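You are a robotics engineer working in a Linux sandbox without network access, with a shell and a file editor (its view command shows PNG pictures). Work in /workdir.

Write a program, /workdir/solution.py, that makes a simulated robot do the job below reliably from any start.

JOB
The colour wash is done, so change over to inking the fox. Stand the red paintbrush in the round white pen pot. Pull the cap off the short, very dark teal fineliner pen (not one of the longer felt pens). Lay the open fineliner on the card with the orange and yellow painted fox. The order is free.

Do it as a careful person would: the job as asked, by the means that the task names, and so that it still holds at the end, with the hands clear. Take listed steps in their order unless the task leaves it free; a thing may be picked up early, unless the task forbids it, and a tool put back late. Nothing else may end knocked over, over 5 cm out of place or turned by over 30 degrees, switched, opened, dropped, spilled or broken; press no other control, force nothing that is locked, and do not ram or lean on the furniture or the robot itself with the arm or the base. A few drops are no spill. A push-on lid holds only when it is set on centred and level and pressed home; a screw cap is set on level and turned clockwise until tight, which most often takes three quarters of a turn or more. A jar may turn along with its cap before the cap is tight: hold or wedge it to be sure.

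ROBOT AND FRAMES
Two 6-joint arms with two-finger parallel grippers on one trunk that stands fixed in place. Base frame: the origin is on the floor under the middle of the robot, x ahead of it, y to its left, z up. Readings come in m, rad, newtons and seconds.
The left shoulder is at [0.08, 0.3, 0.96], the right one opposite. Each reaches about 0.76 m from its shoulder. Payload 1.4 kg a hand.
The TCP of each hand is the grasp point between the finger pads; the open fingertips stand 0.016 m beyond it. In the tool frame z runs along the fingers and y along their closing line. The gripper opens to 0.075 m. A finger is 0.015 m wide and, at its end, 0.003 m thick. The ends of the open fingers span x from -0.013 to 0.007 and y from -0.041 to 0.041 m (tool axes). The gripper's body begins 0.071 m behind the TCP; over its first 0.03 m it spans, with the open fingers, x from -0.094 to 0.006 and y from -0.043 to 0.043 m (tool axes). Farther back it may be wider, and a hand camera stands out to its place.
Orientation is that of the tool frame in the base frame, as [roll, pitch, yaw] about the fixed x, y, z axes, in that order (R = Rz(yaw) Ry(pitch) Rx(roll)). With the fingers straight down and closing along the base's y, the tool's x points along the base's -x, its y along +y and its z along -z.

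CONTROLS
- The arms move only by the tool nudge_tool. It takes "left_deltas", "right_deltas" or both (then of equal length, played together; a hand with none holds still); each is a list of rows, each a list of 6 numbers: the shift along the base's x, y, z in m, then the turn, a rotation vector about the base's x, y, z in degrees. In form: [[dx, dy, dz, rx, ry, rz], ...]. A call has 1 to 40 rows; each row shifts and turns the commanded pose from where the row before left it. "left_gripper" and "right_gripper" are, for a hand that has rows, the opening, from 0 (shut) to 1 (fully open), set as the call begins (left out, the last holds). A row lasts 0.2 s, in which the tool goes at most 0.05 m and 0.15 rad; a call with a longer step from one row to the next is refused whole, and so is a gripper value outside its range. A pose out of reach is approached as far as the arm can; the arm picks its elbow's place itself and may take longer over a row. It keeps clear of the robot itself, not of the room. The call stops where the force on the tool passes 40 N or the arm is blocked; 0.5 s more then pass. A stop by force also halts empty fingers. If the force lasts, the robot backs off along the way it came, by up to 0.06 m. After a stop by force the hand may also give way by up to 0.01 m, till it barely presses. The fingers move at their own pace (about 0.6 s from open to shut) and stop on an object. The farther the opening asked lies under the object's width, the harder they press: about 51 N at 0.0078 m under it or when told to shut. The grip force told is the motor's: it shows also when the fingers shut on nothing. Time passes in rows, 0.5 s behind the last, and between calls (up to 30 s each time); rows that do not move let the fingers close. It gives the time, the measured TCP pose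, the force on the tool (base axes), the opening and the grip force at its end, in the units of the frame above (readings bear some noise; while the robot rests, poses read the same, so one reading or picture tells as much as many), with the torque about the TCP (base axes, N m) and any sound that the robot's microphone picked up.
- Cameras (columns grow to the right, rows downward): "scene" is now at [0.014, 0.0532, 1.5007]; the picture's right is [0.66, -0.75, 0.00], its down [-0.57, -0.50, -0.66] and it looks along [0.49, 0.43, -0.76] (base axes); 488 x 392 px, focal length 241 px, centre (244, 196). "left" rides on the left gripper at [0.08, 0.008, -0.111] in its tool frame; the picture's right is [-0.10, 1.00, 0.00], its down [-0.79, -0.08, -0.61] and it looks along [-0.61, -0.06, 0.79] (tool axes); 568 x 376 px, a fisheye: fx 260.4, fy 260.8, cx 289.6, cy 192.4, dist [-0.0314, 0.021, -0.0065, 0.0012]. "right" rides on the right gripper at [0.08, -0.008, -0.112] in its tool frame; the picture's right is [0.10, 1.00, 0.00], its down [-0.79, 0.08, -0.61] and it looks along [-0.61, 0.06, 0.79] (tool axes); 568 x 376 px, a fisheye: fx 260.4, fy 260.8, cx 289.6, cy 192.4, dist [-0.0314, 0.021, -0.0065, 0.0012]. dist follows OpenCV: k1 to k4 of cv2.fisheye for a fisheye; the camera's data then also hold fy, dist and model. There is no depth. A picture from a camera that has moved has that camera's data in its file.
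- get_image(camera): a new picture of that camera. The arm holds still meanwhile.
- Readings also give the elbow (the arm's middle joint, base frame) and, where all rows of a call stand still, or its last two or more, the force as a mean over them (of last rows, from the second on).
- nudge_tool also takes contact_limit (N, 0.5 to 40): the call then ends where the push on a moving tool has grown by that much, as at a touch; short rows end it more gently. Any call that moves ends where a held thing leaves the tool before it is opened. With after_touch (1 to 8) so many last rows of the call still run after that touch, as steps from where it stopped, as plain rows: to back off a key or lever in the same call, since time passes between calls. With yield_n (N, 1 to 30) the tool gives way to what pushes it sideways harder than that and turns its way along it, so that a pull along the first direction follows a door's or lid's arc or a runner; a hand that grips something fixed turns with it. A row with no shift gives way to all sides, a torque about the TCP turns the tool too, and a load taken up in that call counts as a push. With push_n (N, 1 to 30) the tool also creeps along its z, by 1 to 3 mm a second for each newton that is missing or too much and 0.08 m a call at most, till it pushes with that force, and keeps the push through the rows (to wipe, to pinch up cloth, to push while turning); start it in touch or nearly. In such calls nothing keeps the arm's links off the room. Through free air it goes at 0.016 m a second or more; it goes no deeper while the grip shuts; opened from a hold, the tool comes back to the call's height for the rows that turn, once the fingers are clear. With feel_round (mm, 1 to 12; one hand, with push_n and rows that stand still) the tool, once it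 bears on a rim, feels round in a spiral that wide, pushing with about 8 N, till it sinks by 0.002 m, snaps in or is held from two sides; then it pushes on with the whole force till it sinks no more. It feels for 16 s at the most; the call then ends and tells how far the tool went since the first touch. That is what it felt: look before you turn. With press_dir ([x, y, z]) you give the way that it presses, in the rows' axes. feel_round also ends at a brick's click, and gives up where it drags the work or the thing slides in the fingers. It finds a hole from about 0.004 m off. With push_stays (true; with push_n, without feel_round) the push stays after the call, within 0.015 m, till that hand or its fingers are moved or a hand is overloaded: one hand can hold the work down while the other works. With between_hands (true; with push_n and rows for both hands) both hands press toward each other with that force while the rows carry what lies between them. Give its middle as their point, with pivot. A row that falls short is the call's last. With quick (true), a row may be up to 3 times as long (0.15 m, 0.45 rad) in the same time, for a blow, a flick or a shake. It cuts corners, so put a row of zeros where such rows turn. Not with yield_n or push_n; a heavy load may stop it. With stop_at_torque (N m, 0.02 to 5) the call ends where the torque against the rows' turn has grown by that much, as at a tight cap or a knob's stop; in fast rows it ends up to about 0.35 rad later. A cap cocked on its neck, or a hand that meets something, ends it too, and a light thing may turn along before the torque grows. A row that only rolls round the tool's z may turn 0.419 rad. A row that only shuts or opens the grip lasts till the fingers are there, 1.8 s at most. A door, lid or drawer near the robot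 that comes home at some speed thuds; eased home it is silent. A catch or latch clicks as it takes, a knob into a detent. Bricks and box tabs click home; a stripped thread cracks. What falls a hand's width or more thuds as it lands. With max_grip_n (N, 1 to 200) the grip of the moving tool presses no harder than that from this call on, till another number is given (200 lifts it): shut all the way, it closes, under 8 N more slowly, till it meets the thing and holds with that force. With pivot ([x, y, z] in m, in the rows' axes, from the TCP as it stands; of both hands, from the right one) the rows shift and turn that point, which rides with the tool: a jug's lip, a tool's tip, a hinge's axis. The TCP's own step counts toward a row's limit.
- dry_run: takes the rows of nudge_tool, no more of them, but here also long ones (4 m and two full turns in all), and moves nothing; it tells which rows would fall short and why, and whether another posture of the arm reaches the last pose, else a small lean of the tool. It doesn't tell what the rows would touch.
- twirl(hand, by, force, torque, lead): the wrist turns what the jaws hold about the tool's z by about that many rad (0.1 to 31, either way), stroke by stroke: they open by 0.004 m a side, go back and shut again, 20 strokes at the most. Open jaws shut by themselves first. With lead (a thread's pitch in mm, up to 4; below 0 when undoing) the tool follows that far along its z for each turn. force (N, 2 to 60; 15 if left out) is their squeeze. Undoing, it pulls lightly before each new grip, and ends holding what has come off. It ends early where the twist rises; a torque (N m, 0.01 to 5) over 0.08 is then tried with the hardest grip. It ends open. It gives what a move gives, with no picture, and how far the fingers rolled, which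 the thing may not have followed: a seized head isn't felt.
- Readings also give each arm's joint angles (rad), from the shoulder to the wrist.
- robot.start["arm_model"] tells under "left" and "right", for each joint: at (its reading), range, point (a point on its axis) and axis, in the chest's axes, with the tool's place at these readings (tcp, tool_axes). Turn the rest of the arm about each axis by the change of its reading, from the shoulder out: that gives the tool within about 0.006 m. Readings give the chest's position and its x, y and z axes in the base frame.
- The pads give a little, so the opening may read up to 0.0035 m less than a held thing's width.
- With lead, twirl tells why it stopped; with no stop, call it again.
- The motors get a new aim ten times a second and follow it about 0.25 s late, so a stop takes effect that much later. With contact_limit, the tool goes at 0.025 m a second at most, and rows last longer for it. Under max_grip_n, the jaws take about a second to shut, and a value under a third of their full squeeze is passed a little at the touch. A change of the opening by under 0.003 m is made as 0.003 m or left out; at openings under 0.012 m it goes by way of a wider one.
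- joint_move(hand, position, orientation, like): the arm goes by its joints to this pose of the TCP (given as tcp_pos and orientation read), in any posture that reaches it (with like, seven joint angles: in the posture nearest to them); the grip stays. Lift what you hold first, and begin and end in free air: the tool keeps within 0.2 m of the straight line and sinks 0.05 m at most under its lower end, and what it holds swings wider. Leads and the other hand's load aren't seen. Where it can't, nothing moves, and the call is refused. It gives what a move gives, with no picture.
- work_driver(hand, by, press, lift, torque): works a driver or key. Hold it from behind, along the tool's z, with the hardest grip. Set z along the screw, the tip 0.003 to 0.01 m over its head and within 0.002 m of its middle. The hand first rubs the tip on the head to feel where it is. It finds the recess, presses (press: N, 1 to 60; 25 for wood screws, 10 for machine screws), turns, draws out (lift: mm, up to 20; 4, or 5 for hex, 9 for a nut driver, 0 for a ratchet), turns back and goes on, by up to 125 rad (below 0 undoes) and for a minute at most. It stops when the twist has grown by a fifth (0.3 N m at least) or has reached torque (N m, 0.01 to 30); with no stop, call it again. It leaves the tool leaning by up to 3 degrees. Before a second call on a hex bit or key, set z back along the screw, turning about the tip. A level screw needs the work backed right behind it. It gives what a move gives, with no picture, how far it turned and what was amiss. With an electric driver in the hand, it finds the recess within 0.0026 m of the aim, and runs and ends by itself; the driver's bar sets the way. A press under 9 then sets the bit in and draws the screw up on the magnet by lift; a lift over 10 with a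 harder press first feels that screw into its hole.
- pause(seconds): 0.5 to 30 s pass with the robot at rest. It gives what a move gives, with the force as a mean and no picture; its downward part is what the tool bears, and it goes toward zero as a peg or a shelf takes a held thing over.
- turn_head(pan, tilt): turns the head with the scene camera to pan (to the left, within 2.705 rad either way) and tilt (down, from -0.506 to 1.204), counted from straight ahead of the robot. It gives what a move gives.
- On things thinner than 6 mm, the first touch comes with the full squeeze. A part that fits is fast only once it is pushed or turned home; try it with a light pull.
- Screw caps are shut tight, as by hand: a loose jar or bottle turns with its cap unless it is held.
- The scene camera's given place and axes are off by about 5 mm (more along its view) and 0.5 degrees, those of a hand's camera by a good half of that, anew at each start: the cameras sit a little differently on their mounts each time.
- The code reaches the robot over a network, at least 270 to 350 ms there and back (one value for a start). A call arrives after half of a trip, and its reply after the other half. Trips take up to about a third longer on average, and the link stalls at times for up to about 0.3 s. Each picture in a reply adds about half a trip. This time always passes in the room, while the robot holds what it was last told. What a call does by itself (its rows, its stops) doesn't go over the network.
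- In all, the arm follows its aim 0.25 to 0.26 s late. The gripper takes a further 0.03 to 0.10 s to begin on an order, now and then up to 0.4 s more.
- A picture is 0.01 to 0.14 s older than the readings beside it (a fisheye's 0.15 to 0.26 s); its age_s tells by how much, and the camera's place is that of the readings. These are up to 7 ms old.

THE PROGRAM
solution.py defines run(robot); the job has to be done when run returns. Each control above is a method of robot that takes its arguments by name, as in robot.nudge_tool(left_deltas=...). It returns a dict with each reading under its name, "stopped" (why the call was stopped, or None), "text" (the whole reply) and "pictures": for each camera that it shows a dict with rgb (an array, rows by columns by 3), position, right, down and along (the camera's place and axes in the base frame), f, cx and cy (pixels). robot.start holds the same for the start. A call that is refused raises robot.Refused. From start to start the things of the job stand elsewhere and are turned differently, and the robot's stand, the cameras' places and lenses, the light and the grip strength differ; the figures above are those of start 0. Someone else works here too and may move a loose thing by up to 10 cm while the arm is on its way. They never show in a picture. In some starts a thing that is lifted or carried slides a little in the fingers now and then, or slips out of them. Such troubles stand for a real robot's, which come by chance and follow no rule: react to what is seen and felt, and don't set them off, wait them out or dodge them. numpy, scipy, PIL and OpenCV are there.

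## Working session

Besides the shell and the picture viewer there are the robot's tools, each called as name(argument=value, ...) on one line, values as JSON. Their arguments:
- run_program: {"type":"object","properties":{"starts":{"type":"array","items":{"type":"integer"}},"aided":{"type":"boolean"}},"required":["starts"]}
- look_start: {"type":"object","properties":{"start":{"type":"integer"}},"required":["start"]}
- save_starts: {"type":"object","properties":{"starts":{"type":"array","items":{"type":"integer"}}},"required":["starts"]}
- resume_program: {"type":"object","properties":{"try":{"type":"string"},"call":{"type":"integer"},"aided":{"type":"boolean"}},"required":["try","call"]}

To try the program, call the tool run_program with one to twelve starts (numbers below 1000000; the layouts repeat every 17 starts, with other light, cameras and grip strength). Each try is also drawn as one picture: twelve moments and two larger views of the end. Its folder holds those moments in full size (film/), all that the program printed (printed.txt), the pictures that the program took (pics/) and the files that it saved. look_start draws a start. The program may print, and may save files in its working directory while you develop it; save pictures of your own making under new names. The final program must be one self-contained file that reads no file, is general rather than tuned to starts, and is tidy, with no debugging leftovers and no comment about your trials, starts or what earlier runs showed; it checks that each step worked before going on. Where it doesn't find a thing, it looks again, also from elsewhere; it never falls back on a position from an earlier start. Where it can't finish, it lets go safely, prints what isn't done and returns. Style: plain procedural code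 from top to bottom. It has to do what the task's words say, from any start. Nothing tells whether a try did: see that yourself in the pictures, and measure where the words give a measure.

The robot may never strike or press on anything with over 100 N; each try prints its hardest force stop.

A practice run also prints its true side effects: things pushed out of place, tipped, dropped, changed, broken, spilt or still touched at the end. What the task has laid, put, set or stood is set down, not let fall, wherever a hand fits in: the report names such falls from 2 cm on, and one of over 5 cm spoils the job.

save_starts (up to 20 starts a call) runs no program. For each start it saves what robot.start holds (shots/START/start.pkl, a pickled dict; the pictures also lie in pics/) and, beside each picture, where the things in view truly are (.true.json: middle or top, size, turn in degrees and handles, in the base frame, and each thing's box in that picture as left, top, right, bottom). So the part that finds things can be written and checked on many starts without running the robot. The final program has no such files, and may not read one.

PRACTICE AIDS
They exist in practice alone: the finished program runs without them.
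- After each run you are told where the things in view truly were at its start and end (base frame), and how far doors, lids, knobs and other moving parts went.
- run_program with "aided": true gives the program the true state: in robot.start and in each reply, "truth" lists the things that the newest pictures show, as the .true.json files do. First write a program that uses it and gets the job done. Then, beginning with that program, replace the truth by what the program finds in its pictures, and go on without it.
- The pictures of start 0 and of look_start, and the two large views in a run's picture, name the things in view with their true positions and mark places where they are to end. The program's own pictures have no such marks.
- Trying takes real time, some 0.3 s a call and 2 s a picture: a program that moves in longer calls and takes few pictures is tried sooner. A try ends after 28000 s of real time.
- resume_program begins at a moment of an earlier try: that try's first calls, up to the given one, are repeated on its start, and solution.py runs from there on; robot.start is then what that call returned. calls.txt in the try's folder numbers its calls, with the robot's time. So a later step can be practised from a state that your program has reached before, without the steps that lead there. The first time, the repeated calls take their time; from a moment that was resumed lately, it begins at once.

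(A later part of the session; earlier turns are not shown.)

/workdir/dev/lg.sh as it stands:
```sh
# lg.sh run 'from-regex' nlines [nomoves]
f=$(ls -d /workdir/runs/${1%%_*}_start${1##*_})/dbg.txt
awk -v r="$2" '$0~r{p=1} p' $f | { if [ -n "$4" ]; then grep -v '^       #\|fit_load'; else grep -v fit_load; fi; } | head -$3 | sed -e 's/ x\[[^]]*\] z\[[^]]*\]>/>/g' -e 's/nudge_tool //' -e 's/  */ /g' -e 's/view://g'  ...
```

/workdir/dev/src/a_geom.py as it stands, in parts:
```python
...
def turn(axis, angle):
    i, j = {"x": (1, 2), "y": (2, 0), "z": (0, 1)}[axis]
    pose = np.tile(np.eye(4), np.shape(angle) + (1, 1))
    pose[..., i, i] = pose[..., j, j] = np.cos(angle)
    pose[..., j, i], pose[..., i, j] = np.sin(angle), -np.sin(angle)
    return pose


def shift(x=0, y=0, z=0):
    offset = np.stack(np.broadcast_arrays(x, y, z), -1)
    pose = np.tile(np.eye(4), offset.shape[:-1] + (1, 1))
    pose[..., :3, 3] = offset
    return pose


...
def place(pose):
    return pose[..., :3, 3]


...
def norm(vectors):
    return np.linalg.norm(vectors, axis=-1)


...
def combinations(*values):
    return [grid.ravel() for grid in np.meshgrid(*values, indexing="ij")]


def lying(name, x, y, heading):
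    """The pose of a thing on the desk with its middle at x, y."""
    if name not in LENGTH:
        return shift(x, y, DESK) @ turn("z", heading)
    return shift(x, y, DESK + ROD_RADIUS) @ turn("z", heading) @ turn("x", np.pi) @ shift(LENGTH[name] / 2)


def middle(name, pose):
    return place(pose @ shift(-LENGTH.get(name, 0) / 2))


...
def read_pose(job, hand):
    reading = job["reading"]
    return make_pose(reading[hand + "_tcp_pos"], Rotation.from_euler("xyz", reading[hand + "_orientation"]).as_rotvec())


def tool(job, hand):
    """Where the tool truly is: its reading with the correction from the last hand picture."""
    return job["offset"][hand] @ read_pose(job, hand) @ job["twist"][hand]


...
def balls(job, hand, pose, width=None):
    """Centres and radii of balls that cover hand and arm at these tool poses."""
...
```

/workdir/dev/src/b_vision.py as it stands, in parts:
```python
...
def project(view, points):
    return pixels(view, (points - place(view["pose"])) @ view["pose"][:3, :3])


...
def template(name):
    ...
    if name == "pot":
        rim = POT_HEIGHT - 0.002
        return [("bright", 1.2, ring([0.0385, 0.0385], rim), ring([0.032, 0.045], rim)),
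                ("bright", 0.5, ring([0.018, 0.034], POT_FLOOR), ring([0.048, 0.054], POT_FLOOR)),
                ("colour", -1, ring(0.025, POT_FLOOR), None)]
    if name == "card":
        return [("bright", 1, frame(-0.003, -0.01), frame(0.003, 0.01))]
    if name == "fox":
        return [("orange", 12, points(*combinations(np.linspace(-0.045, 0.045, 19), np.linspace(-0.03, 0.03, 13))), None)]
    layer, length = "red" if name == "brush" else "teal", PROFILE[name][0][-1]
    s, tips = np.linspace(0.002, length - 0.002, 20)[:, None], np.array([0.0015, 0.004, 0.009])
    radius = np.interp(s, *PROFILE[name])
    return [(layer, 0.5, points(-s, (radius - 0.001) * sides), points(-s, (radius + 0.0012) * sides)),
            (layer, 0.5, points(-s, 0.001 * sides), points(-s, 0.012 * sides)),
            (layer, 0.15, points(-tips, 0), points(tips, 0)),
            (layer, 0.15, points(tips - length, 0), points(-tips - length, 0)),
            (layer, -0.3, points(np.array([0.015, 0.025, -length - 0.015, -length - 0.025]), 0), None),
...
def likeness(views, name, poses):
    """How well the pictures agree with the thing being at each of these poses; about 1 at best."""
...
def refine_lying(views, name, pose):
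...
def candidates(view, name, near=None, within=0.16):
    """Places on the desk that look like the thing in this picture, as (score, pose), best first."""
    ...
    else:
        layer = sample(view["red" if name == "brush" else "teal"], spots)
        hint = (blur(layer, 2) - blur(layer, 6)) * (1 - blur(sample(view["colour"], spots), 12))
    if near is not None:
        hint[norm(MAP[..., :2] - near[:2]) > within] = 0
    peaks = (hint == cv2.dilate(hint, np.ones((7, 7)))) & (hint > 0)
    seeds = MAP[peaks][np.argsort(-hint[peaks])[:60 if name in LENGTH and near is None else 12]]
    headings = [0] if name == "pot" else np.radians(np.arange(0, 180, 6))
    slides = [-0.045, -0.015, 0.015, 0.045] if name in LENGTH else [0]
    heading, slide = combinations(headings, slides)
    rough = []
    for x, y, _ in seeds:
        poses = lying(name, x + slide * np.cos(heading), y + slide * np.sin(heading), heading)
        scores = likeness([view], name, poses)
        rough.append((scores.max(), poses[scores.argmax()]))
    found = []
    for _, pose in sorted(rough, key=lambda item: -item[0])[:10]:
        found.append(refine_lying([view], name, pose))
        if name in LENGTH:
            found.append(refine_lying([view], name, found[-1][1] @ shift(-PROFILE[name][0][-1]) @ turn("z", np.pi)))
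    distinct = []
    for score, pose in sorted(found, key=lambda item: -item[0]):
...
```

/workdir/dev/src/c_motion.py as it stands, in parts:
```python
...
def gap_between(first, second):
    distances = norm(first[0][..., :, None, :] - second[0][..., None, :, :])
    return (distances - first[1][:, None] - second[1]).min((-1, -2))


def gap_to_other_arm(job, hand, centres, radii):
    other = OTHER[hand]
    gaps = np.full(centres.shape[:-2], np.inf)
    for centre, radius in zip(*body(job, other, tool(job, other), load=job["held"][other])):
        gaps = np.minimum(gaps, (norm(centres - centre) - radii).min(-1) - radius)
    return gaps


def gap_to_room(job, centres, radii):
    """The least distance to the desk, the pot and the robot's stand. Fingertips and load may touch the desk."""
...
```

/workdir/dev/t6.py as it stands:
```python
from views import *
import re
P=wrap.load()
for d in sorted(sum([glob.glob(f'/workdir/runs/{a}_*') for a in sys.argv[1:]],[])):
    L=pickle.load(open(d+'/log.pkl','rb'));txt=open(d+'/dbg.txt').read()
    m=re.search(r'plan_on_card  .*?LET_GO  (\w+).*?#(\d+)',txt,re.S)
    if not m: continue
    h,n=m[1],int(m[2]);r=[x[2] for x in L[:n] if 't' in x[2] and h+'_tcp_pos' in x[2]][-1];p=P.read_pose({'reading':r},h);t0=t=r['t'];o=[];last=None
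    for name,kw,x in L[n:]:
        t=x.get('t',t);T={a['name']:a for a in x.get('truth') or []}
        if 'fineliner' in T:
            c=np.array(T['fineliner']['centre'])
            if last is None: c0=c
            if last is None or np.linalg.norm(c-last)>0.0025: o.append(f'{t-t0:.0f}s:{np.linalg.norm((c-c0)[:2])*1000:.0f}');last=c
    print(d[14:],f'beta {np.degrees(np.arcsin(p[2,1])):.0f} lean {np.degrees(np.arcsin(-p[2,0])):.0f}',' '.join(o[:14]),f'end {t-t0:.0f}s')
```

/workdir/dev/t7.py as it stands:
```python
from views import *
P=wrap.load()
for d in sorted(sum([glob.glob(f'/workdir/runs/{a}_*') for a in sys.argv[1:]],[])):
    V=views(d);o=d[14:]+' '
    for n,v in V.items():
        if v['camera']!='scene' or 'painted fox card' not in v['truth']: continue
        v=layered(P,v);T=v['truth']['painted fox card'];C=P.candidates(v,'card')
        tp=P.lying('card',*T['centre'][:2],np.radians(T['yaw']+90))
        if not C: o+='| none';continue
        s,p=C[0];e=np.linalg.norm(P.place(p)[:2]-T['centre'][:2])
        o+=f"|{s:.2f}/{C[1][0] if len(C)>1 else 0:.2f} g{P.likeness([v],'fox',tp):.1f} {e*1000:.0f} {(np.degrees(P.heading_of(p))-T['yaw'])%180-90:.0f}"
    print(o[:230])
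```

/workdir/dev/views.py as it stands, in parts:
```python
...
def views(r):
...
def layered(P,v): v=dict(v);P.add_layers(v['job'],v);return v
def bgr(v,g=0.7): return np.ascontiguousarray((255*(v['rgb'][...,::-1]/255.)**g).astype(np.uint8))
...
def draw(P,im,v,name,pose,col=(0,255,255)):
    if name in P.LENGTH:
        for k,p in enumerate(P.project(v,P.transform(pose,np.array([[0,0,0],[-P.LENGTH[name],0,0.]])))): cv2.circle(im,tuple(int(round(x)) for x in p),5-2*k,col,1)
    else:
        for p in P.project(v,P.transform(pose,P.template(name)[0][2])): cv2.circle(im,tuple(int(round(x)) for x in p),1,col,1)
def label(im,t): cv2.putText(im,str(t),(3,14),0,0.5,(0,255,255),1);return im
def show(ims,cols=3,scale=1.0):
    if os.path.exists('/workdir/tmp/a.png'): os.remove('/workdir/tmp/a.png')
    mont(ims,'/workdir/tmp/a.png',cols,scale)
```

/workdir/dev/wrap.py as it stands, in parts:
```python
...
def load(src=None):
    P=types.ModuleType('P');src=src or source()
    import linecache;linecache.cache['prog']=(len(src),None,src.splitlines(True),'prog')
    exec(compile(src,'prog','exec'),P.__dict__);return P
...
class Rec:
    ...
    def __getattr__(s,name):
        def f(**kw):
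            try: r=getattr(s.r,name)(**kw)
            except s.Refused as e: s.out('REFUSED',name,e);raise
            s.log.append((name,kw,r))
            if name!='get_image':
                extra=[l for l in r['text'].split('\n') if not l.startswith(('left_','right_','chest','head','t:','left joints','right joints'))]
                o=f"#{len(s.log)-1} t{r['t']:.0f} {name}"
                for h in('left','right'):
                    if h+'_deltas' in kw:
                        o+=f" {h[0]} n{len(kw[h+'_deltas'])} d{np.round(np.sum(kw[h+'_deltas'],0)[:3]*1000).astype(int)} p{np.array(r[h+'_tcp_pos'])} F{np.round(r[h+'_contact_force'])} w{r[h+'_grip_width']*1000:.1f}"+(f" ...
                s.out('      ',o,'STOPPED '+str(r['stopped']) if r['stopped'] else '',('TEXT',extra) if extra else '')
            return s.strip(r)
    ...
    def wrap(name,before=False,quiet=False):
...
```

```bash
cd /workdir/dev && python3 - <<'E'
f='src/b_vision.py';s=open(f).read()
s=s.replace('("orange", 12, points','("orange", 7, points')
s=s.replace('''    slides = [-0.045, -0.015, 0.015, 0.045] if name in LENGTH else [0]
    heading, slide = combinations(headings, slides)
    rough = []
    for x, y, _ in seeds:
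        poses = lying(name, x + slide * np.cos(heading), y + slide * np.sin(heading), heading)
''','''    slides = ([-0.045, -0.015, 0.015, 0.045], [0]) if name in LENGTH else [np.linspace(-0.03, 0.03, 7)] * 2
    heading, along, across = combinations(headings, *slides)
    dx, dy, _ = place(turn("z", heading) @ shift(along, across)).T
    rough = []
    for x, y, _ in seeds:
        poses = lying(name, x + dx, y + dy, heading)
''')
open(f,'w').write(s)
E
sed -i 's/print(o\[:230\])/print(o[:14]+o[130:360])/' t7.py; time python3 t7.py 008 009
```

```text
008_start0 |0. 2|0.94/0.31 g1.1 14 0|0.80/0.32 g0.9 14 -0|0.80/0.32 g0.9 14 0|0.07/0.05 g0.0 605 -88|0.38/0.08 g0.0 335 -34|0.38/0.09 g0.0 334 -35|0.80/0.31 g0.9 13 0
008_start10 |05/0.34 g1.8 8 -0|0.93/0.34 g1.5 7 1|0.94/0.34 g1.5 7 1|0.93/0.13 g1.5 7 1|0.98/0.50 g1.5 7 2|0.95/0.36 g1.5 8 0|0.94/0.34 g1.5 8 1
008_start9 |0.0|0.84/0.34 g1.4 7 -0|0.83/0.43 g0.9 8 1|0.83/0.43 g0.9 8 1|0.85/0.49 g1.0 8 1|0.50/0.34 g0.2 240 43|0.48/0.35 g0.3 239 43|0.83/0.34 g0.9 8 1
009_start1 |0.58 -87|0.95/0.43 g1.8 9 0|0.95/0.43 g1.2 10 0|0.95/0.43 g1.2 9 0|0.95/0.43 g1.2 9 0|0.94/0.42 g1.1 10 0|0.95/0.42 g1.2 9 0|0.95/0.43 g1.2 9 0|0.95/0.43 g1.2 9 0|0.94/0.42 g1.1 10 0|0.95/0.43 g1.2 10 0|0.95/0.43 g1.2 10 0|0.95/0.43
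009_start12 |00.95/0.37 g1.5 6 1|0.85/0.37 g1.4 5 0|0.85/0.37 g1.5 5 0|0.85/0.37 g1.4 6 0|0.85/0.18 g1.6 5 0|0.92/0.48 g2.3 9 2|0.92/0.48 g1.7 9 2|0.84/0.38 g1.4 6 -0|0.86/0.37 g1.5 6 0
009_start13 |093/0.32 g1.4 9 -0|0.87/0.33 g1.1 9 1|0.87/0.33 g1.1 9 0|0.87/0.32 g1.1 9 0|0.87/0.14 g1.1 9 1|0.37/0.28 g0.3 337 -52|0.33/0.20 g0.0 368 -89|0.33/0.19 g0.0 368 -89|0.87/0.33 g1.1 9 0
009_start14 |0|0.90/0.33 g1.4 4 1|0.83/0.34 g1.3 4 1|0.83/0.34 g1.3 4 1|0.83/0.34 g1.3 4 1|0.32/0.26 g0.0 353 88|0.83/0.34 g1.3 4 1|0.83/0.34 g1.3 4 1|0.83/0.33 g1.3 4 1|0.32/0.26 g0.0 354 -89|0.82/0.34 g1.3 4 1|0.84/0.34 g1.3 4 1|0.83/0.33 g1.
009_start16 |10/0.28 g1.4 5 1|1.00/0.30 g1.1 5 1|1.00/0.30 g1.1 5 1|0.99/0.31 g1.1 5 1|0.99/0.30 g1.1 5 1|0.99/0.28 g1.4 5 0|1.01/0.39 g1.4 5 0|0.99/0.29 g1.0 4 1|0.99/0.28 g1.0 4 0|0.99/0.39 g1.0 4 0|1.01/0.43 g1.1 4 0|0.79/0.47 g0.8 4 0|0.85/
009_start2 |0.1|0.83/0.34 g1.4 18 1|0.79/0.36 g1.3 19 1|0.79/0.37 g1.3 19 1|0.79/0.36 g1.3 19 1|0.79/0.10 g1.3 19 1|0.10/0.09 g0.0 618 -86|0.37/0.09 g0.0 504 -40|0.37/0.20 g0.0 364 -89|0.79/0.36 g1.3 19 1
009_start3 |0. 1|0.90/0.32 g1.0 17 -0|0.87/0.33 g1.1 18 0|0.87/0.33 g1.1 18 0|0.87/0.33 g1.1 18 0|0.87/0.16 g1.2 18 0|0.85/0.37 g1.4 19 0|0.85/0.33 g1.2 18 0|0.87/0.33 g1.1 18 0|0.87/0.33 g1.1 18 0
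009_start4 |0. -1|0.88/0.30 g1.4 12 0|0.87/0.30 g1.4 13 -0|0.87/0.30 g1.4 13 -0|0.86/0.31 g1.3 13 -0|0.85/0.26 g1.4 13 -0|0.45/0.32 g0.5 18 8|0.84/0.32 g1.4 15 3|0.86/0.32 g1.4 13 -0|0.87/0.35 g1.4 13 -0
009_start5 |0.0 751 -1|0.97/0.32 g1.8 16 1|0.90/0.41 g1.6 15 2|0.90/0.41 g1.6 15 2|0.90/0.41 g1.6 15 2|0.90/0.34 g1.6 15 2|0.75/0.42 g1.8 18 5|0.76/0.57 g1.8 18 5|0.75/0.49 g1.8 18 5|0.90/0.41 g1.6 15 3
009_start6 |0.2 -46|0.97/0.12 g1.9 3 0|0.93/0.38 g1.2 3 1|0.93/0.37 g1.2 3 1|0.93/0.38 g1.2 4 1|0.93/0.11 g1.2 4 1|0.91/0.41 g1.2 3 1|0.91/0.37 g1.2 4 1|0.92/0.37 g1.2 3 1|0.93/0.38 g1.2 3 1
009_start7 |0./0.36 g1.6 5 0|0.94/0.36 g1.1 5 1|0.94/0.36 g1.2 5 1|0.95/0.36 g1.2 5 1|0.95/0.19 g1.2 5 1|0.91/0.31 g1.2 6 0|0.94/0.36 g1.1 5 1|0.95/0.37 g1.1 5 1|0.95/0.36 g1.2 5 1
009_start8 |0.2|0.96/0.36 g1.8 10 2|0.92/0.36 g1.5 10 2|0.92/0.36 g1.5 10 2|0.92/0.36 g1.5 10 2|0.92/0.28 g1.5 10 2|0.86/0.31 g1.6 9 -0|0.93/0.37 g1.5 9 2|0.93/0.37 g1.5 10 2|0.92/0.36 g1.5 10 2
real	0m39.799s
user	0m38.491s
sys	0m1.038s
```

```bash
cd /workdir/dev && cat > t8.py <<'E'
from views import *
P=wrap.load()
for d in sorted(sum([glob.glob(f'/workdir/runs/{a}_*') for a in sys.argv[1:]],[])):
    V=views(d);o=d[14:]+' '
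    for n,v in V.items():
        if v['camera']=='scene' or 'card' not in v['job']['things']: continue
        c=v['job']['things']['card']
        if P.norm(P.place(c)[:2]-P.place(P.tool(v['job'],v['camera']))[:2])>0.15: continue
        v=layered(P,v);s,p=P.refine_lying([v],'card',c);C=P.candidates(v,'card',P.place(c))
        o+=f"|#{n}{'' if v['sure'] else '?'}{'H' if v['job']['held'][v['camera']] else ''} {s:.2f} g{P.likeness([v],'fox',p):.1f} {P.norm(P.place(p-c))*1000:.0f}"+(f" c{C[0][0]:.2f} {P.norm(P.place(C[0][1]-p))*1000:.0f}" if C else '')
    print(o[:200])
E
time python3 t8.py 008 009; grep -h "spot" ../runs/00[89]*/dbg.txt | grep -v "scene) \(card\|pot\)" | sed -e 's/.*) \([a-z ]*\).*-> \([A-Za-z]*\).*scores \(\[[^]]*\]\).*/\1 \2 \3/' | sort | awk '{k=$1" "$2" "; if($1=="open")k="open "$3; a[k]=a[k]" "$NF} END{for(k in a)print k,a[k]}' | tr -d '[]'
```

```text
008_start0 |#60H 0.96 g2.2 3 c0.96 0|#64?H 0.91 g1.5 27 c0.91 0|#72 0.92 g1.5 27 c0.92 0
008_start10 |#60H 1.13 g2.4 1 c1.14 2|#65H 0.83 g1.9 2 c0.83 0|#73 1.05 g1.8 10 c1.06 0
008_start9 |#61H 0.94 g2.2 1 c0.94 0|#65H 1.04 g1.9 4 c1.04 0|#73 1.02 g1.3 2 c1.02 0
009_start1 |#60H 0.83 g2.3 1 c0.83 0|#63H 0.91 g2.0 1 c0.91 0|#74 0.61 g0.9 2 c0.96 29|#81 0.61 g0.9 2 c0.98 28|#84? 0.19 g0.4 20 c0.82 39|#87? 0.06 g0.1 39 c0.80 67|#89 0.62 g1.0 2 c0.84 29|#94 0.59 
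009_start12 |#57H 1.04 g2.0 0 c1.03 0|#60H 0.95 g2.1 1 c0.95 0|#69 0.88 g1.4 1 c0.88 0
009_start13 |#62H 1.10 g2.3 1 c1.10 0|#65H 1.03 g2.1 1 c1.03 0|#74 0.90 g1.2 2 c0.90 2
009_start14 |#65H 0.84 g2.2 3 c0.84 0|#68H 1.09 g2.0 1 c1.09 2|#78 0.50 g1.4 1 c0.92 26|#102 0.51 g1.5 4 c0.91 25|#126 0.52 g1.5 2 c0.92 26|#150 0.51 g1.4 2 c0.91 26|#166 0.51 g1.4 2 c0.93 25|#173 0.4
009_start16 |#61H 1.00 g2.0 1 c1.00 0|#64H 1.03 g1.6 2 c1.03 0|#73 0.61 g1.2 1 c1.03 29|#80 0.68 g1.2 2 c1.03 28|#83 0.64 g1.3 1 c1.07 27|#86 0.67 g1.3 5 c1.08 25|#88 0.67 g1.3 1 c1.08 27|#97H 0.89 g1
009_start2 |#58H 1.03 g2.3 3 c1.03 0|#61?H 1.04 g2.3 3 c1.04 0|#70? 0.89 g1.6 9 c0.89 0
009_start3 |#63H 1.05 g2.1 1 c1.06 0|#66H 0.85 g2.0 1 c0.85 1|#75 1.07 g1.6 2 c1.07 0
009_start4 |#62H 1.05 g2.1 1 c1.05 0|#65H 0.95 g2.0 2 c0.95 0|#75 1.00 g1.6 1 c1.00 0
009_start5 |#62H 1.04 g2.1 0 c1.04 0|#65H 0.91 g2.2 0 c0.91 0|#75 0.95 g1.8 1 c0.95 0
009_start6 |#60?H 0.97 g2.1 5 c0.97 0|#63?H 0.97 g2.1 4 c0.97 0|#73 0.99 g1.5 1 c0.99 0
009_start7 |#58H 1.00 g2.0 0 c1.00 0|#61H 0.99 g1.9 1 c0.99 1|#71 0.55 g1.0 3 c0.96 31
009_start8 |#59?H 1.06 g2.5 3 c1.06 0|#62H 0.96 g2.0 1 c0.96 0|#71 0.89 g1.2 1 c0.89 0
pen True   0.49 0.51 0.59 0.61 0.64 0.66 0.66 0.68 0.68 0.73 0.76 0.76 0.78 0.7 0.84 0.87 0.89 0.8 0.91 0.91 0.91 0.92 0.94 0.94 0.94 0.96 0.96 0.96 0.97 0.97 0.98 1.01 1.05 1.05 1.05 1.06 1.07 1.07 1.07 1.09 1.09 1.0 1.0 1.11 1.13 1.13 1.1 1.1
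brush True   0.87 0.87 0.88 0.92 0.92 0.95 0.95 0.95 0.96 0.98 0.98 0.99 1.01 1.02 1.02 1.02 1.05 1.05 1.07 1.08 1.08 1.08 1.08 1.08 1.08 1.08 1.08 1.08 1.08 1.09 1.09 1.09 1.09 1.11 1.11 1.11 1.11 1.11 1.11 1.11 1.11 1.11 1.11 1.12 1.12 1.13 1.1 1.1 1.1 1.1 1.1 1.1 1.1 1.1
card True   0.52 0.86 0.88 0.91 0.95 0.95 0.96 0.97 0.99 1.01 1.03 1.03 1.04 1.09
pot True   0.55 0.79 0.62 0.65 0.69 0.65 0.63 0.93 0.87 0.39 0.9 0.7 0.49 1.01 1.01 0.38 1.15 0.71 0.89 1.07 1.11 0.71 0.43 0.68 1.18 0.7 0.69 0.41 0.47 1.15 1.17 0.39 0.84 0.97 1.1 1.23 1.27 0.35 1.06 1.08 1.28 1.22 0.0 1.02 0.88
open False  0.0 0.0 0.0 0.0 0.0 0.22 0.2
open True  0.31 0.32 0.34 0.35 0.36 0.37 0.37 0.37 0.38 0.38 0.38 0.38 0.38 0.39 0.39 0.45 0.51 0.52 0.52 0.56 0.59 0.69 0.71 0.71 0.72 0.72 0.73 0.73 0.77 0.78 0.79 0.79 0.7 0.7 0.81 0.82 0.83 0.83 0.88 0.89 0.92 0.94 0.94 0.98 0.99 0.9 0.9 1.01 1.02 1.03 1.03 1.05 1.05 1.08 1.12
real	0m10.177s
user	0m8.403s
sys	0m0.987s
```

```bash
cd /workdir && sh dev/lg.sh 008_0 'plan_on_card' 30; grep -h "spot" runs/009*/dbg.txt | grep " pen .*scores .0.[4-6]" | grep -v open | cut -c1-200; grep -c UNSURE runs/00[89]*/dbg.txt
```

```text
 PICK_UP pen plan_on_card
 #13 t24 l n10 d[-157 105 100] p[0.1748 0.4731 1.0134] F[2. 2. 2.] w36.0 
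 plan_pick pen plan_on_card -> (left, <[-0.0704 0. -0.01 ]>) 
 #14 t27 l n10 d[ 172 -95 -115] p[0.3466 0.3775 0.9022] F[-1. 1. 2.] w36.0 g36 
 look left -> #15 sure off[-8.1 -3.7 -6.6] at <[0.3385 0.3738 0.8956]> 
 look scene -> #16 
 spot (scene, left) pot -> True [0.4151 0.2731] h0 scores [1.02, 1.28] true [0.425, 0.274] yaw -20.0 
 spot (left) pen -> True [0.3322 0.3663] h-135 scores [0.68] true [0.342, 0.37] yaw -45.0 
 #17 t31 l n6 d[ 2 1 -86] p[0.3497 0.3781 0.8159] F[-2. 1. 2.] w36.0 
 look left -> #18 sure off[-7.8 -4.3 -4.8] at <[0.3419 0.3738 0.8111]> 
 spot (left) pen -> True [0.3322 0.3663] h-136 scores [0.68] true [0.342, 0.37] yaw -45.0 
 #19 t34 l n4 d[ -1 1 -24] p[0.3498 0.3791 0.7921] F[-0. 1. 2.] w36.0 
 look left -> #20 sure off[-7.9 -5.3 -4.3] at <[0.3419 0.3738 0.7878]> 
 spot (left) pen -> True [0.3324 0.3665] h-136 scores [0.59] true [0.342, 0.37] yaw -45.0 
 #21 t36 l n2 d[ -1 1 -10] p[0.3486 0.3792 0.7816] F[ 1. -1. 1.] w36.0 
 #22 t38 l n4 d[0 0 0] p[0.3483 0.379 0.7811] F[0. 0. 2.] w18.0 g18 
 #23 t39 l n1 d[ 1 1 -5] p[0.3482 0.3793 0.7797] F[-3. -2. 8.] w18.0 
 #24 t41 l n4 d[0 0 0] p[0.3481 0.3799 0.7799] F[-4. -2. 8.] w8.4 g0 
 #25 t42 l n4 d[ 0 0 30] p[0.3444 0.3795 0.7994] F[-1. -1. -3.] w8.4 
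 #26 t45 l n9 d[ 0 0 106] p[0.345 0.3803 0.9049] F[ 0. -1. -2.] w8.4 
 PULL_CAP left
 look left -> #27 sure off[-7.6 -5. -7. ] at <[0.3374 0.3753 0.8979]> 
 measure_load left (left) -> <[0.2878 0.3275 0.8836]> mid [0.3296 0.368 0.8859] true [0.339, 0.371, 0.889] tilt 89 yaw -46.0 
 lead_end left left -> tail 
 plan_pull left -> (2.445, <[0.28 0.32 0.92]>, <[-0.0069 -0.0044 -0. ]>) 
 #28 t48 l n7 d[ 0 -16 32] p[0.3469 0.365 0.9408] F[3. 2. 1.] w8.4 
 look left -> #29 sure off[-5.5 -6.9 -8.3] at <[0.3414 0.3581 0.9325]> 
 #30 t56 r n31 d[129 728 -60] p[0.3023 0.2548 0.9623] F[-4. -6. -0.] w36.0 g36 
 look left -> #31 sure off[-5.3 -6.7 -8.3] at <[0.3413 0.3583 0.9323]> 
 look right -> #32 sure off[ 1.9 -12.1 -24.6] at <[0.3042 0.2427 0.9377]> 
  spot  (view:left) pen -> True [0.4534 0.2109] h-178 scores [0.66] true [0.454, 0.22] yaw -90.0 
  spot  (view:left) pen -> True [0.451  0.2113] h-178 scores [0.51] true [0.454, 0.22] yaw -90.0 
  spot  (view:left) pen -> True [0.4113 0.1294] h-178 scores [0.66] true [0.404, 0.12] yaw -90.0 
  spot  (view:left) pen -> True [0.409  0.1296] h-178 scores [0.49] true [0.404, 0.12] yaw -90.0 
  spot  (view:left) pen -> True [0.3938 0.1236] h-179 scores [0.61] true [0.404, 0.12] yaw -90.0 
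runs/008_start0/dbg.txt:1
runs/008_start10/dbg.txt:1
runs/008_start9/dbg.txt:1
runs/009_start1/dbg.txt:7
runs/009_start12/dbg.txt:1
runs/009_start13/dbg.txt:1
runs/009_start14/dbg.txt:1
runs/009_start16/dbg.txt:2
runs/009_start2/dbg.txt:3
runs/009_start3/dbg.txt:0
runs/009_start4/dbg.txt:1
runs/009_start5/dbg.txt:0
runs/009_start6/dbg.txt:2
runs/009_start7/dbg.txt:1
runs/009_start8/dbg.txt:2
```

```bash
cd /workdir && sh dev/lg.sh 008_0 '#57 ' 26; cd dev; python3 - <<'E'
from views import *
P=wrap.load();V=views('008_0');ims=[]
for n in (60,64,72):
    v=layered(P,V[n]);im=bgr(v);c=v['job']['things']['card'];draw(P,im,v,'card',c,(0,0,255));s,p=P.refine_lying([v],'card',c);draw(P,im,v,'card',p);ims.append(label(im,n))
show(ims,3,0.8)
E
```

```text
 #57 t104 r n35 d[-391 -449 94] p[ 0.1703 -0.47 1.0222] F[ 3. -1. 2.] w18.0 
 look scene -> #58 
 spot (scene) card -> True [0.5961 0.4889] h45 scores [0.87] true [0.608, 0.495] yaw -47.0 
 plan_on_card left (open pen, <[ 0.0583 -0.0002 -0.0103]>) -> (0.272, <[0.595 0.4949 0.7802]>) q[ 0.43 1.04 1.11 0.43 -0.14 -0.45] 
 #59 t109 l n15 d[204 111 -30] p[0.6011 0.5063 0.9105] F[-10. -4. -2.] w8.4 
 look left -> #60 sure off[ -8.8 -7.2 -10.8] at <[0.5923 0.4991 0.8997]> 
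 look scene -> #61 
 spot (left, scene) card -> True [0.5752 0.4729] h43 scores [1.18, 0.53] true [0.608, 0.495] yaw -47.0 
 LOWER left plan_on_card
 plan_on_card left (open pen, <[ 0.0583 -0.0002 -0.0103]>) -> (0.069, <[0.5767 0.4771 0.7791]>) q[ 0.38 1. 1.14 0.5 -0.08 -0.24] 
 #62 t115 l n17 d[-16 -22 -1] p[0.5863 0.485 0.9086] F[-7. -3. -2.] w8.4 
 #63 t117 l n6 d[ -1 -1 -89] p[0.588 0.4859 0.825 ] F[-0. 1. 2.] w8.4 
 look left -> #64 UNSURE off[ -8.8 -7.2 -10.8] at <[0.5792 0.4787 0.8142]> 
 #65 t119 l n4 d[ -2 -2 -23] p[0.5854 0.4837 0.8012] F[1. 1. 1.] w8.4 
 #66 t121 l n4 d[ 0 1 -11] p[0.5851 0.4836 0.7891] F[-0. 0. 2.] w8.4 
 LET_GO left
 #67 t122 l n4 d[0 0 0] p[0.5844 0.4836 0.7878] F[-4. -1. 1.] w18.4 g18 
 #68 t124 l n6 d[-21 -4 49] p[0.564 0.4773 0.8235] F[10. 3. -0.] w18.4 
 #69 t127 l n7 d[ 0 0 90] p[0.5624 0.4762 0.9084] F[-1. -1. -2.] w18.4 
 #70 t131 l n18 d[-393 -5 106] p[0.172 0.4735 1.0266] F[4. 2. 3.] w18.4 
 #71 t136 l n18 d[ 363 -10 -115] p[0.532 0.4624 0.9154] F[4. 2. 1.] w35.6 g36 
 look left -> #72 sure off[-10.2 -7.1 -7.7] at <[0.5218 0.4553 0.9077]> 
DO_BRUSH 
 FIND pot
 #73 t141 l n17 d[-362 8 99] p[0.1736 0.4717 1.0115] F[-0. 1. 0.] w35.6 
 look scene -> #74 
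```

View /workdir/tmp/a.png

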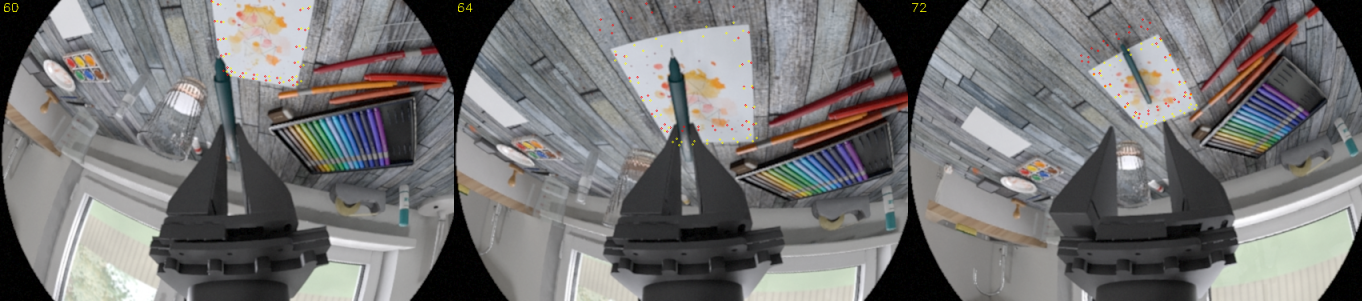

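```bash
cd /workdir/dev && python3 - <<'E'
from views import *
P=wrap.load()
V=views('008_10');T=V[max(V)]['truth'];c=np.array(T['painted fox card']['centre']);print(c,T['painted fox card']['yaw'])
for k,t in T.items():
    p=np.array(t.get('centre') or t.get('top') or [9,9,9])
    if 'felt' not in k: print(k,np.round(p-c,3),t.get('size'))
E
sh lg.sh 009_14 'plan_on_card left' 48
```

```text
[0.675 0.023 0.76 ] -92.0
red paintbrush [-0.251 -0.049  0.08 ] [0.009, 0.009, 0.184]
pen pot [-0.265 -0.062  0.049] [0.08, 0.08, 0.098]
fineliner [ 0.009 -0.01   0.006] [0.01, 0.01, 0.112]
painted fox card [0. 0. 0.] [0.105, 0.148, 0.0]
pencil [-0.185  0.307  0.004] [0.172, 0.008, 0.008]
fineliner cap [-0.121 -0.15   0.006] [0.012, 0.01, 0.023]
blank card [-0.09  -0.323  0.   ] [0.105, 0.148, 0.0]
pencil sketch card [-0.085  0.355  0.   ] [0.105, 0.148, 0.0]
clear ruler [-0.063  0.182  0.001] [0.16, 0.021, 0.002]
scarlet pen cap [-0.029  0.264  0.004] [0.008, 0.008, 0.029]
dark red pen cap [-0.04   0.189  0.004] [0.008, 0.008, 0.029]
salmon pen cap [0.002 0.22  0.004] [0.008, 0.008, 0.029]
orange paint pan [ 0.04  -0.315  0.006] [0.031, 0.031, 0.009]
yellow paint pan [ 0.04  -0.353  0.006] [0.031, 0.031, 0.009]
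red paint pan [ 0.04  -0.391  0.006] [0.031, 0.031, 0.009]
paint tin [ 0.06  -0.353  0.006] [0.118, 0.082, 0.012]
paper ball [-0.145 -0.653  0.015] [0.044, 0.042, 0.03]
brown paint pan [ 0.08  -0.315  0.006] [0.031, 0.031, 0.009]
blue paint pan [ 0.08  -0.353  0.006] [0.031, 0.031, 0.009]
green paint pan [ 0.08  -0.391  0.006] [0.031, 0.031, 0.009]
spray button [ 0.097 -0.205  0.081] None
spray bottle cap [ 0.097 -0.205  0.077] [0.019, 0.019, 0.025]
small spray bottle [ 0.097 -0.205  0.038] [0.02, 0.02, 0.076]
mixing dish [ 0.075 -0.493  0.009] [0.12, 0.12, 0.017]
orange pen cap [0.09  0.039 0.004] [0.008, 0.008, 0.029]
eraser [0.136 0.033 0.005] [0.036, 0.021, 0.011]
water glass [ 0.115 -0.112  0.057] [0.079, 0.077, 0.114]
```

```bash
cd /workdir/dev && python3 t6.py 009; for r in 14 3 7; do sh lg.sh 009_$r 'plan_on_card  left' 17 | tail -12; done
```

```text
009_start1 beta -34 lean 2 2s:0 241s:6 245s:11 246s:4 249s:9 254s:41 257s:38 260s:42 261s:37 263s:40 end 465s
009_start12 beta 49 lean 5 2s:0 end 131s
009_start13 beta -39 lean 27 2s:0 end 127s
009_start14 beta -21 lean -5 2s:0 301s:11 302s:15 304s:21 306s:78 end 523s
009_start16 beta -9 lean -16 2s:0 59s:7 61s:4 68s:9 71s:4 73s:8 75s:7 77s:6 79s:6 end 203s
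009_start2 beta -38 lean 31 2s:0 end 120s
009_start3 beta -41 lean -0 2s:0 end 124s
009_start4 beta -42 lean -12 2s:0 end 122s
009_start5 beta 35 lean 12 2s:0 end 118s
009_start6 beta 42 lean 20 2s:0 end 124s
009_start7 beta 39 lean -0 2s:0 end 132s
009_start8 beta -40 lean 18 3s:0 end 127s
 #67 t132 l n5 d[ -4 -5 -79] p[0.6065 0.2255 0.8283] F[-0. 2. 1.] w8.5 
 look left -> #68 sure off[-0.3 4.6 -0.4] at <[0.6062 0.2301 0.8279]> 
 spot (left) card -> True [0.6064 0.2152] h45 scores [1.09] true [0.608, 0.212] yaw -47.0 
 measure_load left (left) -> <[0.5959 0.1715 0.811 ]> mid [0.6091 0.2231 0.8158] true [0.609, 0.217, 0.818] tilt 92 yaw -16.0 
 #69 t135 l n5 d[ -2 -7 -37] p[0.6009 0.2165 0.7872] F[-6. 1. 0.] w8.5 
 #70 t136 l n2 d[4 2 4] p[0.6059 0.2192 0.7899] F[ 0. 1. -0.] w8.5 
 #71 t138 l n4 d[ -1 0 -11] p[0.6091 0.2191 0.7866] F[0. 0. 2.] w8.5 
 LET_GO left
 #72 t140 l n4 d[0 0 0] p[0.6088 0.2188 0.7866] F[-0. -0. 2.] w18.4 g18 
 #73 t142 l n7 d[-16 9 54] p[0.5904 0.2278 0.8266] F[ 7. -0. -1.] w18.4 
 #74 t145 l n7 d[ 0 0 85] p[0.5884 0.2277 0.9097] F[ 1. -0. -1.] w18.4 
CHECK_PEN 
 #65 t122 l n6 d[ -4 0 -86] p[ 0.6325 -0.0162 0.8321] F[-0. 1. 1.] w8.4 
 look left -> #66 sure off[13.4 7.3 -2.7] at <[ 0.6459 -0.0089 0.8294]> 
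 spot (left) card -> True [ 0.6435 -0.017 ] h-3 scores [0.86] true [0.63, -0.03] yaw -92.0 
 measure_load left (left) -> <[ 0.61 -0.0569 0.8116]> mid [ 0.647 -0.019 0.819] true [0.633, -0.033, 0.818] tilt 98 yaw -51.0 
 #67 t125 l n5 d[ -1 3 -38] p[ 0.6303 -0.0148 0.7912] F[-6. 2. 1.] w8.4 
 #68 t126 l n4 d[ 1 1 -9] p[ 0.6314 -0.013 0.7826] F[-8. 3. 1.] w8.4 
 LET_GO left
 #69 t128 l n4 d[0 0 0] p[ 0.635 -0.0159 0.7858] F[ 5. -2. 1.] w18.4 g18 
 #70 t130 l n7 d[-23 24 45] p[0.6057 0.0124 0.8125] F[ 6. -2. -1.] w18.4 
 #71 t133 l n8 d[ 0 0 103] p[0.6053 0.0118 0.9135] F[-2. 0. -2.] w18.4 
CHECK_PEN 
 FIND card
 #60 t124 l n6 d[ -3 -5 -87] p[0.6558 0.0186 0.828 ] F[-0. -1. 2.] w8.7 
 look left -> #61 sure off[ 2.4 -0.1 3.3] at <[0.6582 0.0185 0.8313]> 
 spot (left) card -> True [0.6842 0.0205] h-1 scores [0.99] true [0.68, 0.02] yaw -92.0 
 measure_load left (left) -> <[0.702 0.0573 0.8238]> mid [0.6661 0.0177 0.8243] true [0.664, 0.019, 0.822] tilt 91 yaw 138.0 
 #62 t127 l n6 d[ -2 3 -40] p[0.6533 0.0209 0.787 ] F[-0. 1. 2.] w8.7 
 #63 t129 l n4 d[ 1 1 -11] p[0.6532 0.0233 0.7753] F[-4. 2. 1.] w8.7 
 LET_GO left
 #64 t131 l n4 d[0 0 0] p[0.6554 0.0225 0.7782] F[-2. 0. -0.] w18.6 g18 
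 #65 t133 l n7 d[-25 20 46] p[0.6244 0.0411 0.8061] F[ 7. -4. -2.] w18.6 
 #66 t136 l n8 d[ 0 0 103] p[0.6243 0.0435 0.9023] F[-2. 0. -2.] w18.6 
CHECK_PEN 
 FIND card
```

```bash
cd /workdir/dev && cat > t6.py <<'E'
from views import *
import re
P=wrap.load()
for d in sorted(sum([glob.glob(f'/workdir/runs/{a}_*') for a in sys.argv[1:]],[])):
    L=pickle.load(open(d+'/log.pkl','rb'));txt=open(d+'/dbg.txt').read()
    TT=[];T={}
    for _,_,x in L: T=dict(T,**{a['name']:a for a in x.get('truth') or []});TT.append(T)
    for m in re.finditer(r'plan_on_card  (?:left|right).*?LET_GO  (\w+).*?#(\d+)',txt,re.S):
        h,n=m[1],int(m[2]);r=[x[2] for x in L[:n] if 't' in x[2] and h+'_tcp_pos' in x[2]][-1];p=P.read_pose({'reading':r},h)
        c=[np.array(TT[min(k,len(TT)-1)]['fineliner']['centre']) for k in (n-1,n,n+7)];K=TT[min(n+7,len(TT)-1)];card=K['painted fox card']
        loc=P.turn('z',-np.radians(card['yaw']+90))[:2,:2]@(c[2]-card['centre'])[:2]
        print(d[14:],f'b {np.degrees(np.arcsin(p[2,1])):.0f} lean {np.degrees(np.arcsin(-p[2,0])):.0f} drop {(c[0]-c[2])[2]*1000:.0f} tilt {TT[n-1]["fineliner"]["tilt"]} moved {P.norm((c[1]-c[0])[:2])*1000:.0f} {P.norm((c[2]-c[0])[:2])*1000:.0f} on card {np.round(loc*1000)} yaw {(K["fineliner"]["yaw"]-card["yaw"])%180:.0f} Fz {r[h+"_contact_force"][2]:.0f}')
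E
python3 t6.py 008 009
```

```text
008_start0 b -10 lean 26 drop 5 tilt 91 moved 1 1 on card [-37.   2.] yaw 170 Fz 2
008_start10 b -51 lean 13 drop 3 tilt 90 moved 12 7 on card [  9. -10.] yaw 32 Fz 2
008_start9 b -19 lean -5 drop 3 tilt 89 moved 3 1 on card [-10.  -3.] yaw 30 Fz 2
009_start1 b -34 lean 2 drop 7 tilt 87 moved 1 2 on card [-1. -3.] yaw 19 Fz 2
009_start1 b -2 lean 42 drop 1 tilt 89 moved 1 1 on card [-24.  17.] yaw 132 Fz 3
009_start12 b 49 lean 5 drop 11 tilt 89 moved 5 4 on card [ 7. -2.] yaw 62 Fz 2
009_start13 b -39 lean 27 drop 5 tilt 90 moved 8 7 on card [-7. -8.] yaw 40 Fz 2
009_start14 b -21 lean -5 drop 11 tilt 87 moved 25 25 on card [ 11. -28.] yaw 30 Fz 2
009_start16 b -9 lean -16 drop 3 tilt 86 moved 1 1 on card [ 0. -1.] yaw 42 Fz 2
009_start16 b 2 lean 8 drop 3 tilt 87 moved 0 0 on card [-5.  2.] yaw 151 Fz 2
009_start2 b -38 lean 31 drop 3 tilt 89 moved 7 7 on card [ 4. -9.] yaw 31 Fz 3
009_start3 b -41 lean -0 drop 1 tilt 90 moved 6 5 on card [  3. -11.] yaw 40 Fz 1
009_start4 b -42 lean -12 drop 4 tilt 85 moved 8 8 on card [ 4. -6.] yaw 48 Fz 1
009_start5 b 35 lean 12 drop 3 tilt 89 moved 19 19 on card [-3. 17.] yaw 141 Fz 2
009_start6 b 42 lean 20 drop 7 tilt 92 moved 8 8 on card [1. 7.] yaw 148 Fz 1
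009_start7 b 39 lean -0 drop 3 tilt 90 moved 6 5 on card [-13.  -0.] yaw 50 Fz 1
009_start8 b -40 lean 18 drop 3 tilt 90 moved 12 12 on card [-10. -11.] yaw 41 Fz 4
```

```bash
cd /workdir/dev && grep -h -B0 "TEXT" ../runs/009*/dbg.txt -H | grep -v "pop" | sed -e 's/  */ /g' -e 's/..\/runs\///' | cut -c1-330 | head -24; cat t4.py off.py
```

```text
--
009_start1/dbg.txt: #119 t266 nudge_tool l n10 d[177 108 -94] p[0.3091 0.5638 0.9626] F[3. 3. 2.] w35.5 g36 STOPPED stopped in row 9 (left hand): the arm was blocked; the commanded pose is now the measured one ('TEXT', ['the left forearm leant on something, up to 17 N', 'stops so far: 1', 'stopped in row 9 (left hand): the arm w
--
009_start1/dbg.txt: #120 t269 nudge_tool l n8 d[-139 -93 52] p[0.1707 0.4708 1.0137] F[1. 1. 1.] w35.5 ('TEXT', ['stops so far: 1'])
--
009_start1/dbg.txt: #122 t275 nudge_tool l n24 d[ 392 -250 -94] p[0.5599 0.2216 0.9248] F[-0. -0. 1.] w35.5 g36 ('TEXT', ['stops so far: 1'])
--
009_start1/dbg.txt: #124 t282 nudge_tool l n23 d[-390 249 90] p[0.1737 0.4695 1.0116] F[2. 2. 2.] w35.5 ('TEXT', ['stops so far: 1'])
--
009_start1/dbg.txt: #127 t286 nudge_tool l n10 d[174 110 -93] p[0.353 0.5863 0.9629] F[2. 1. 1.] w35.5 g36 STOPPED stopped in row 10 (left hand): the arm was blocked (forearm on something outside); the commanded pose is now the measured one ('TEXT', ['the left forearm leant on something, up to 26 N', 'stops so far: 2', 'stopped 
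--
009_start1/dbg.txt: #128 t290 nudge_tool l n10 d[-183 -116 52] p[0.1658 0.4711 1.0139] F[2. 2. 2.] w35.5 ('TEXT', ['stops so far: 2'])
--
009_start1/dbg.txt: #130 t296 nudge_tool l n24 d[ 397 -250 -92] p[0.5597 0.2215 0.9247] F[-4. 0. 1.] w35.5 g36 ('TEXT', ['stops so far: 2'])
--
009_start1/dbg.txt: #132 t303 nudge_tool l n23 d[-390 249 90] p[0.1714 0.4717 1.01 ] F[2. 2. 1.] w35.5 ('TEXT', ['stops so far: 2'])
--
009_start1/dbg.txt: #135 t307 nudge_tool l n10 d[175 106 -92] p[0.3446 0.5821 0.9614] F[-8. -8. 6.] w35.5 g36 ('TEXT', ['the left forearm leant on something, up to 17 N', 'stops so far: 2'])
--
009_start1/dbg.txt: #137 t311 nudge_tool l n9 d[-175 -111 53] p[0.1718 0.4642 0.9716] F[2. 2. 2.] w35.5 ('TEXT', ['the left forearm leant on something, up to 16 N', 'stops so far: 2'])
--
009_start1/dbg.txt: #138 t315 nudge_tool l n13 d[192 143 -66] p[0.3488 0.5959 0.9554] F[3. 4. 1.] w35.5 g36 STOPPED stopped in row 13 (left hand): the arm was blocked; the commanded pose is now the measured one ('TEXT', ['the left forearm leant on something, up to 25 N', 'stops so far: 3', 'stopped in row 13 (left hand): the arm
--
009_start1/dbg.txt: #139 t319 nudge_tool l n12 d[-179 -125 59] p[0.1712 0.4722 1.0166] F[3. 1. 2.] w35.5 ('TEXT', ['the left forearm leant on something, up to 6 N', 'stops so far: 3'])
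from views import *
P=wrap.load();ims=[]
def strip(v,pen):
    sight=(P.place(pen)-P.place(v['pose']))@pen[:3,:3];f=pen@P.turn('x',np.arctan2(-sight[1],sight[2]))
    g=np.stack(P.combinations(-np.linspace(-0.01,0.125,271),np.linspace(-0.012,0.012,49),[0]),-1);u=P.project(v,P.transform(f,g)).reshape(271,49,2)
    return np.hstack([P.sample(bgr(v),u),grey(P.sample(v['teal'],u)),grey(P.sample(v['teal'],u)*2.5),np.full((271,6,3),200,np.uint8)])
if __name__=='__main__':
  for r,ns in (('008_0',(12,20,27,44,60,72)),('008_10',(12,21,28,32,44,73)),('008_9',(12,27,29,45,61,73))):
    V=views(r)
    for n in ns:
        v=layered(P,V[n]);j=v['job'];h=v['camera'];L=j['held'][h]
        p=P.tool(j,h)@P.fit_load(j,h,[v],*L)[1] if L else P.candidates(v,'pen' if n<70 else 'open pen',np.array(v['truth']['fineliner']['centre']))[0][1]
        ims.append(label(strip(v,p),f'{r[4:]}:{n}'))
  show(ims,6,1.4)
import glob,pickle,json,time,sys,types
import numpy as np,cv2
np.set_printoptions(precision=4,suppress=True,linewidth=170)
P=types.ModuleType('P');exec(compile(''.join(open(f).read() for f in sorted(glob.glob('/workdir/dev/src/*.py'))),'prog','exec'),P.__dict__)
from reg import truth0,desk_T
def mkjob(s):
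    job=dict(reading=s,offset={h:np.eye(4) for h in P.SIDE},twist={h:np.eye(4) for h in P.SIDE},mount={h:P.make_pose(*P.MOUNT[h]) for h in P.SIDE})
    return job
def true_things(i):
    T=truth0(i);a=np.radians(T['fineliner']['yaw']+90)
    return {'pen':P.lying('pen',*(np.array(T['fineliner']['centre'][:2])-0.002*np.array([np.cos(a),np.sin(a)])),a+np.pi),'brush':P.lying('brush',*T['red paintbrush']['centre'][:2],a+np.pi),
      'pot':P.lying('pot',*T['pen pot']['centre'][:2],0),'card':P.lying('card',*T['painted fox card']['centre'][:2],a-0.035)}
```

```bash
cd /workdir/dev && sed -i "s/'left joints','right joints'))/'left joints','right joints','stops so far'))/" wrap.py && grep -H "would meet" ../runs/009*/dbg.txt | sed -e 's/  */ /g' -e 's/..\/runs\///' -e 's/nudge_tool//' -e 's/F\[.*TEXT//' | cut -c1-260 | head -12; python3 - <<'E'
from views import *
P=wrap.load()
import re
for d in sorted(glob.glob('/workdir/runs/009_*')):
    L=pickle.load(open(d+'/log.pkl','rb'));o=[]
    for n,(name,kw,r) in enumerate(L):
        if name!='nudge_tool': continue
        job=dict(reading=r,offset=dict.fromkeys(P.SIDE,np.eye(4)),twist=dict.fromkeys(P.SIDE,np.eye(4)),held=dict.fromkeys(P.SIDE),things={})
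        for h in P.SIDE:
            if h+'_deltas' not in kw: continue
            c,rad=P.balls(job,h,P.tool(job,h));g=P.gap_between((c[:-13],rad[:-13]),(c[-5:],rad[-5:]));go=P.gap_to_other_arm(job,h,c,rad);gr=P.gap_to_room(job,c,rad)
            if 'would meet' in r['text'] or g<0.012: o.append(f"#{n}{h[0]}{'!' if 'would meet' in r['text'] else ''} {g*1000:.0f}/{go*1000:.0f}/{gr*1000:.0f}")
    print(d[14:],' '.join(o[:12]))
E
```

```text
009_start16/dbg.txt: #132 t271  l n19 d[ 16 -244 -31] p[0.1647 0.2855 0.9776] ', ["left hand out of reach, approached as far as the arm can: row 14 (row 14: the arm would meet the robot's body; short by 0.004 m and 0.035 rad)"])
009_start3/dbg.txt: #53 t97  r n5 d[ -2 -4 -37] p[0.227 0.0554 0.8037] ', ["right hand out of reach, approached as far as the arm can: row 4 (row 4: the arm would meet the robot's body; short by 0.009 m and 0.0 rad)"])
009_start3/dbg.txt: #54 t98  r n2 d[ 0 0 -7] p[0.2269 0.0555 0.8036] ', ["right hand out of reach, approached as far as the arm can: row 1 (row 1: the arm would meet the robot's body; short by 0.006 m and 0.0 rad)"])
009_start3/dbg.txt: #56 t101  r n4 d[ -1 0 -11] p[0.2277 0.0548 0.7925] ', ["right hand out of reach, approached as far as the arm can: row 2 (row 2: the arm would meet the robot's body; short by 0.004 m and 0.0 rad)"])
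009_start6/dbg.txt: #109 t224  r n7 d[-43 7 32] p[ 0.3437 -0.1224 0.8832] ', ['right hand out of reach, approached as far as the arm can: row 4 (row 4: the arm would meet the other arm; short by 0.01 m and 0.0 rad)'])
009_start1 
009_start12 
009_start13 
009_start14 
009_start16 #132l! -13/56/67
009_start2 
009_start3 #53r! 186/66/-0 #54r! 186/67/-0 #56r! 189/67/1
009_start4 #97l 12/43/90
009_start5 
009_start6 #109r! 140/-4/24
009_start7 
009_start8 
```

```bash
cd /workdir/dev && python3 - <<'E'
from views import *
P=wrap.load();ims=[]
for d in sorted(glob.glob('/workdir/runs/00[89]_*')):
    V=views(d);S=[v for v in V.values() if v['camera']=='scene'];v=layered(P,S[-1]);v0=layered(P,S[0]);p=v['job']['things'].get('open pen')
    s,q=P.refine_lying([v],'open pen',p)
    print(d[14:],f"{P.likeness([v],'open pen',p):.2f} refined {s:.2f} {P.norm(P.place(p-q))*1000:.0f}mm  empty {P.refine_lying([v0],'open pen',p)[0]:.2f}")
    u=P.project(v,P.middle('open pen',p)).astype(int);ims.append(label(cv2.resize(bgr(v,1)[u[1]-25:u[1]+25,u[0]-30:u[0]+30],None,fx=4,fy=4),d[23:]))
show(ims,5,1)
E
```

```text
008_start0 0.02 refined 0.04 3mm  empty -0.00
008_start10 -0.07 refined -0.01 8mm  empty 0.01
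008_start9 -0.04 refined 0.03 29mm  empty 0.02
009_start1 -0.00 refined 0.04 32mm  empty 0.03
009_start12 -0.02 refined -0.01 3mm  empty -0.02
009_start13 -0.06 refined 0.01 32mm  empty 0.00
009_start14 0.26 refined 0.29 9mm  empty 0.20
009_start16 0.08 refined 0.10 3mm  empty -0.02
009_start2 -0.05 refined -0.02 10mm  empty 0.01
009_start3 -0.07 refined -0.01 31mm  empty -0.00
009_start4 -0.06 refined -0.01 40mm  empty -0.03
009_start5 0.07 refined 0.08 2mm  empty -0.04
009_start6 -0.01 refined 0.01 4mm  empty -0.00
009_start7 0.02 refined 0.08 15mm  empty 0.03
009_start8 -0.03 refined 0.01 27mm  empty -0.00
```

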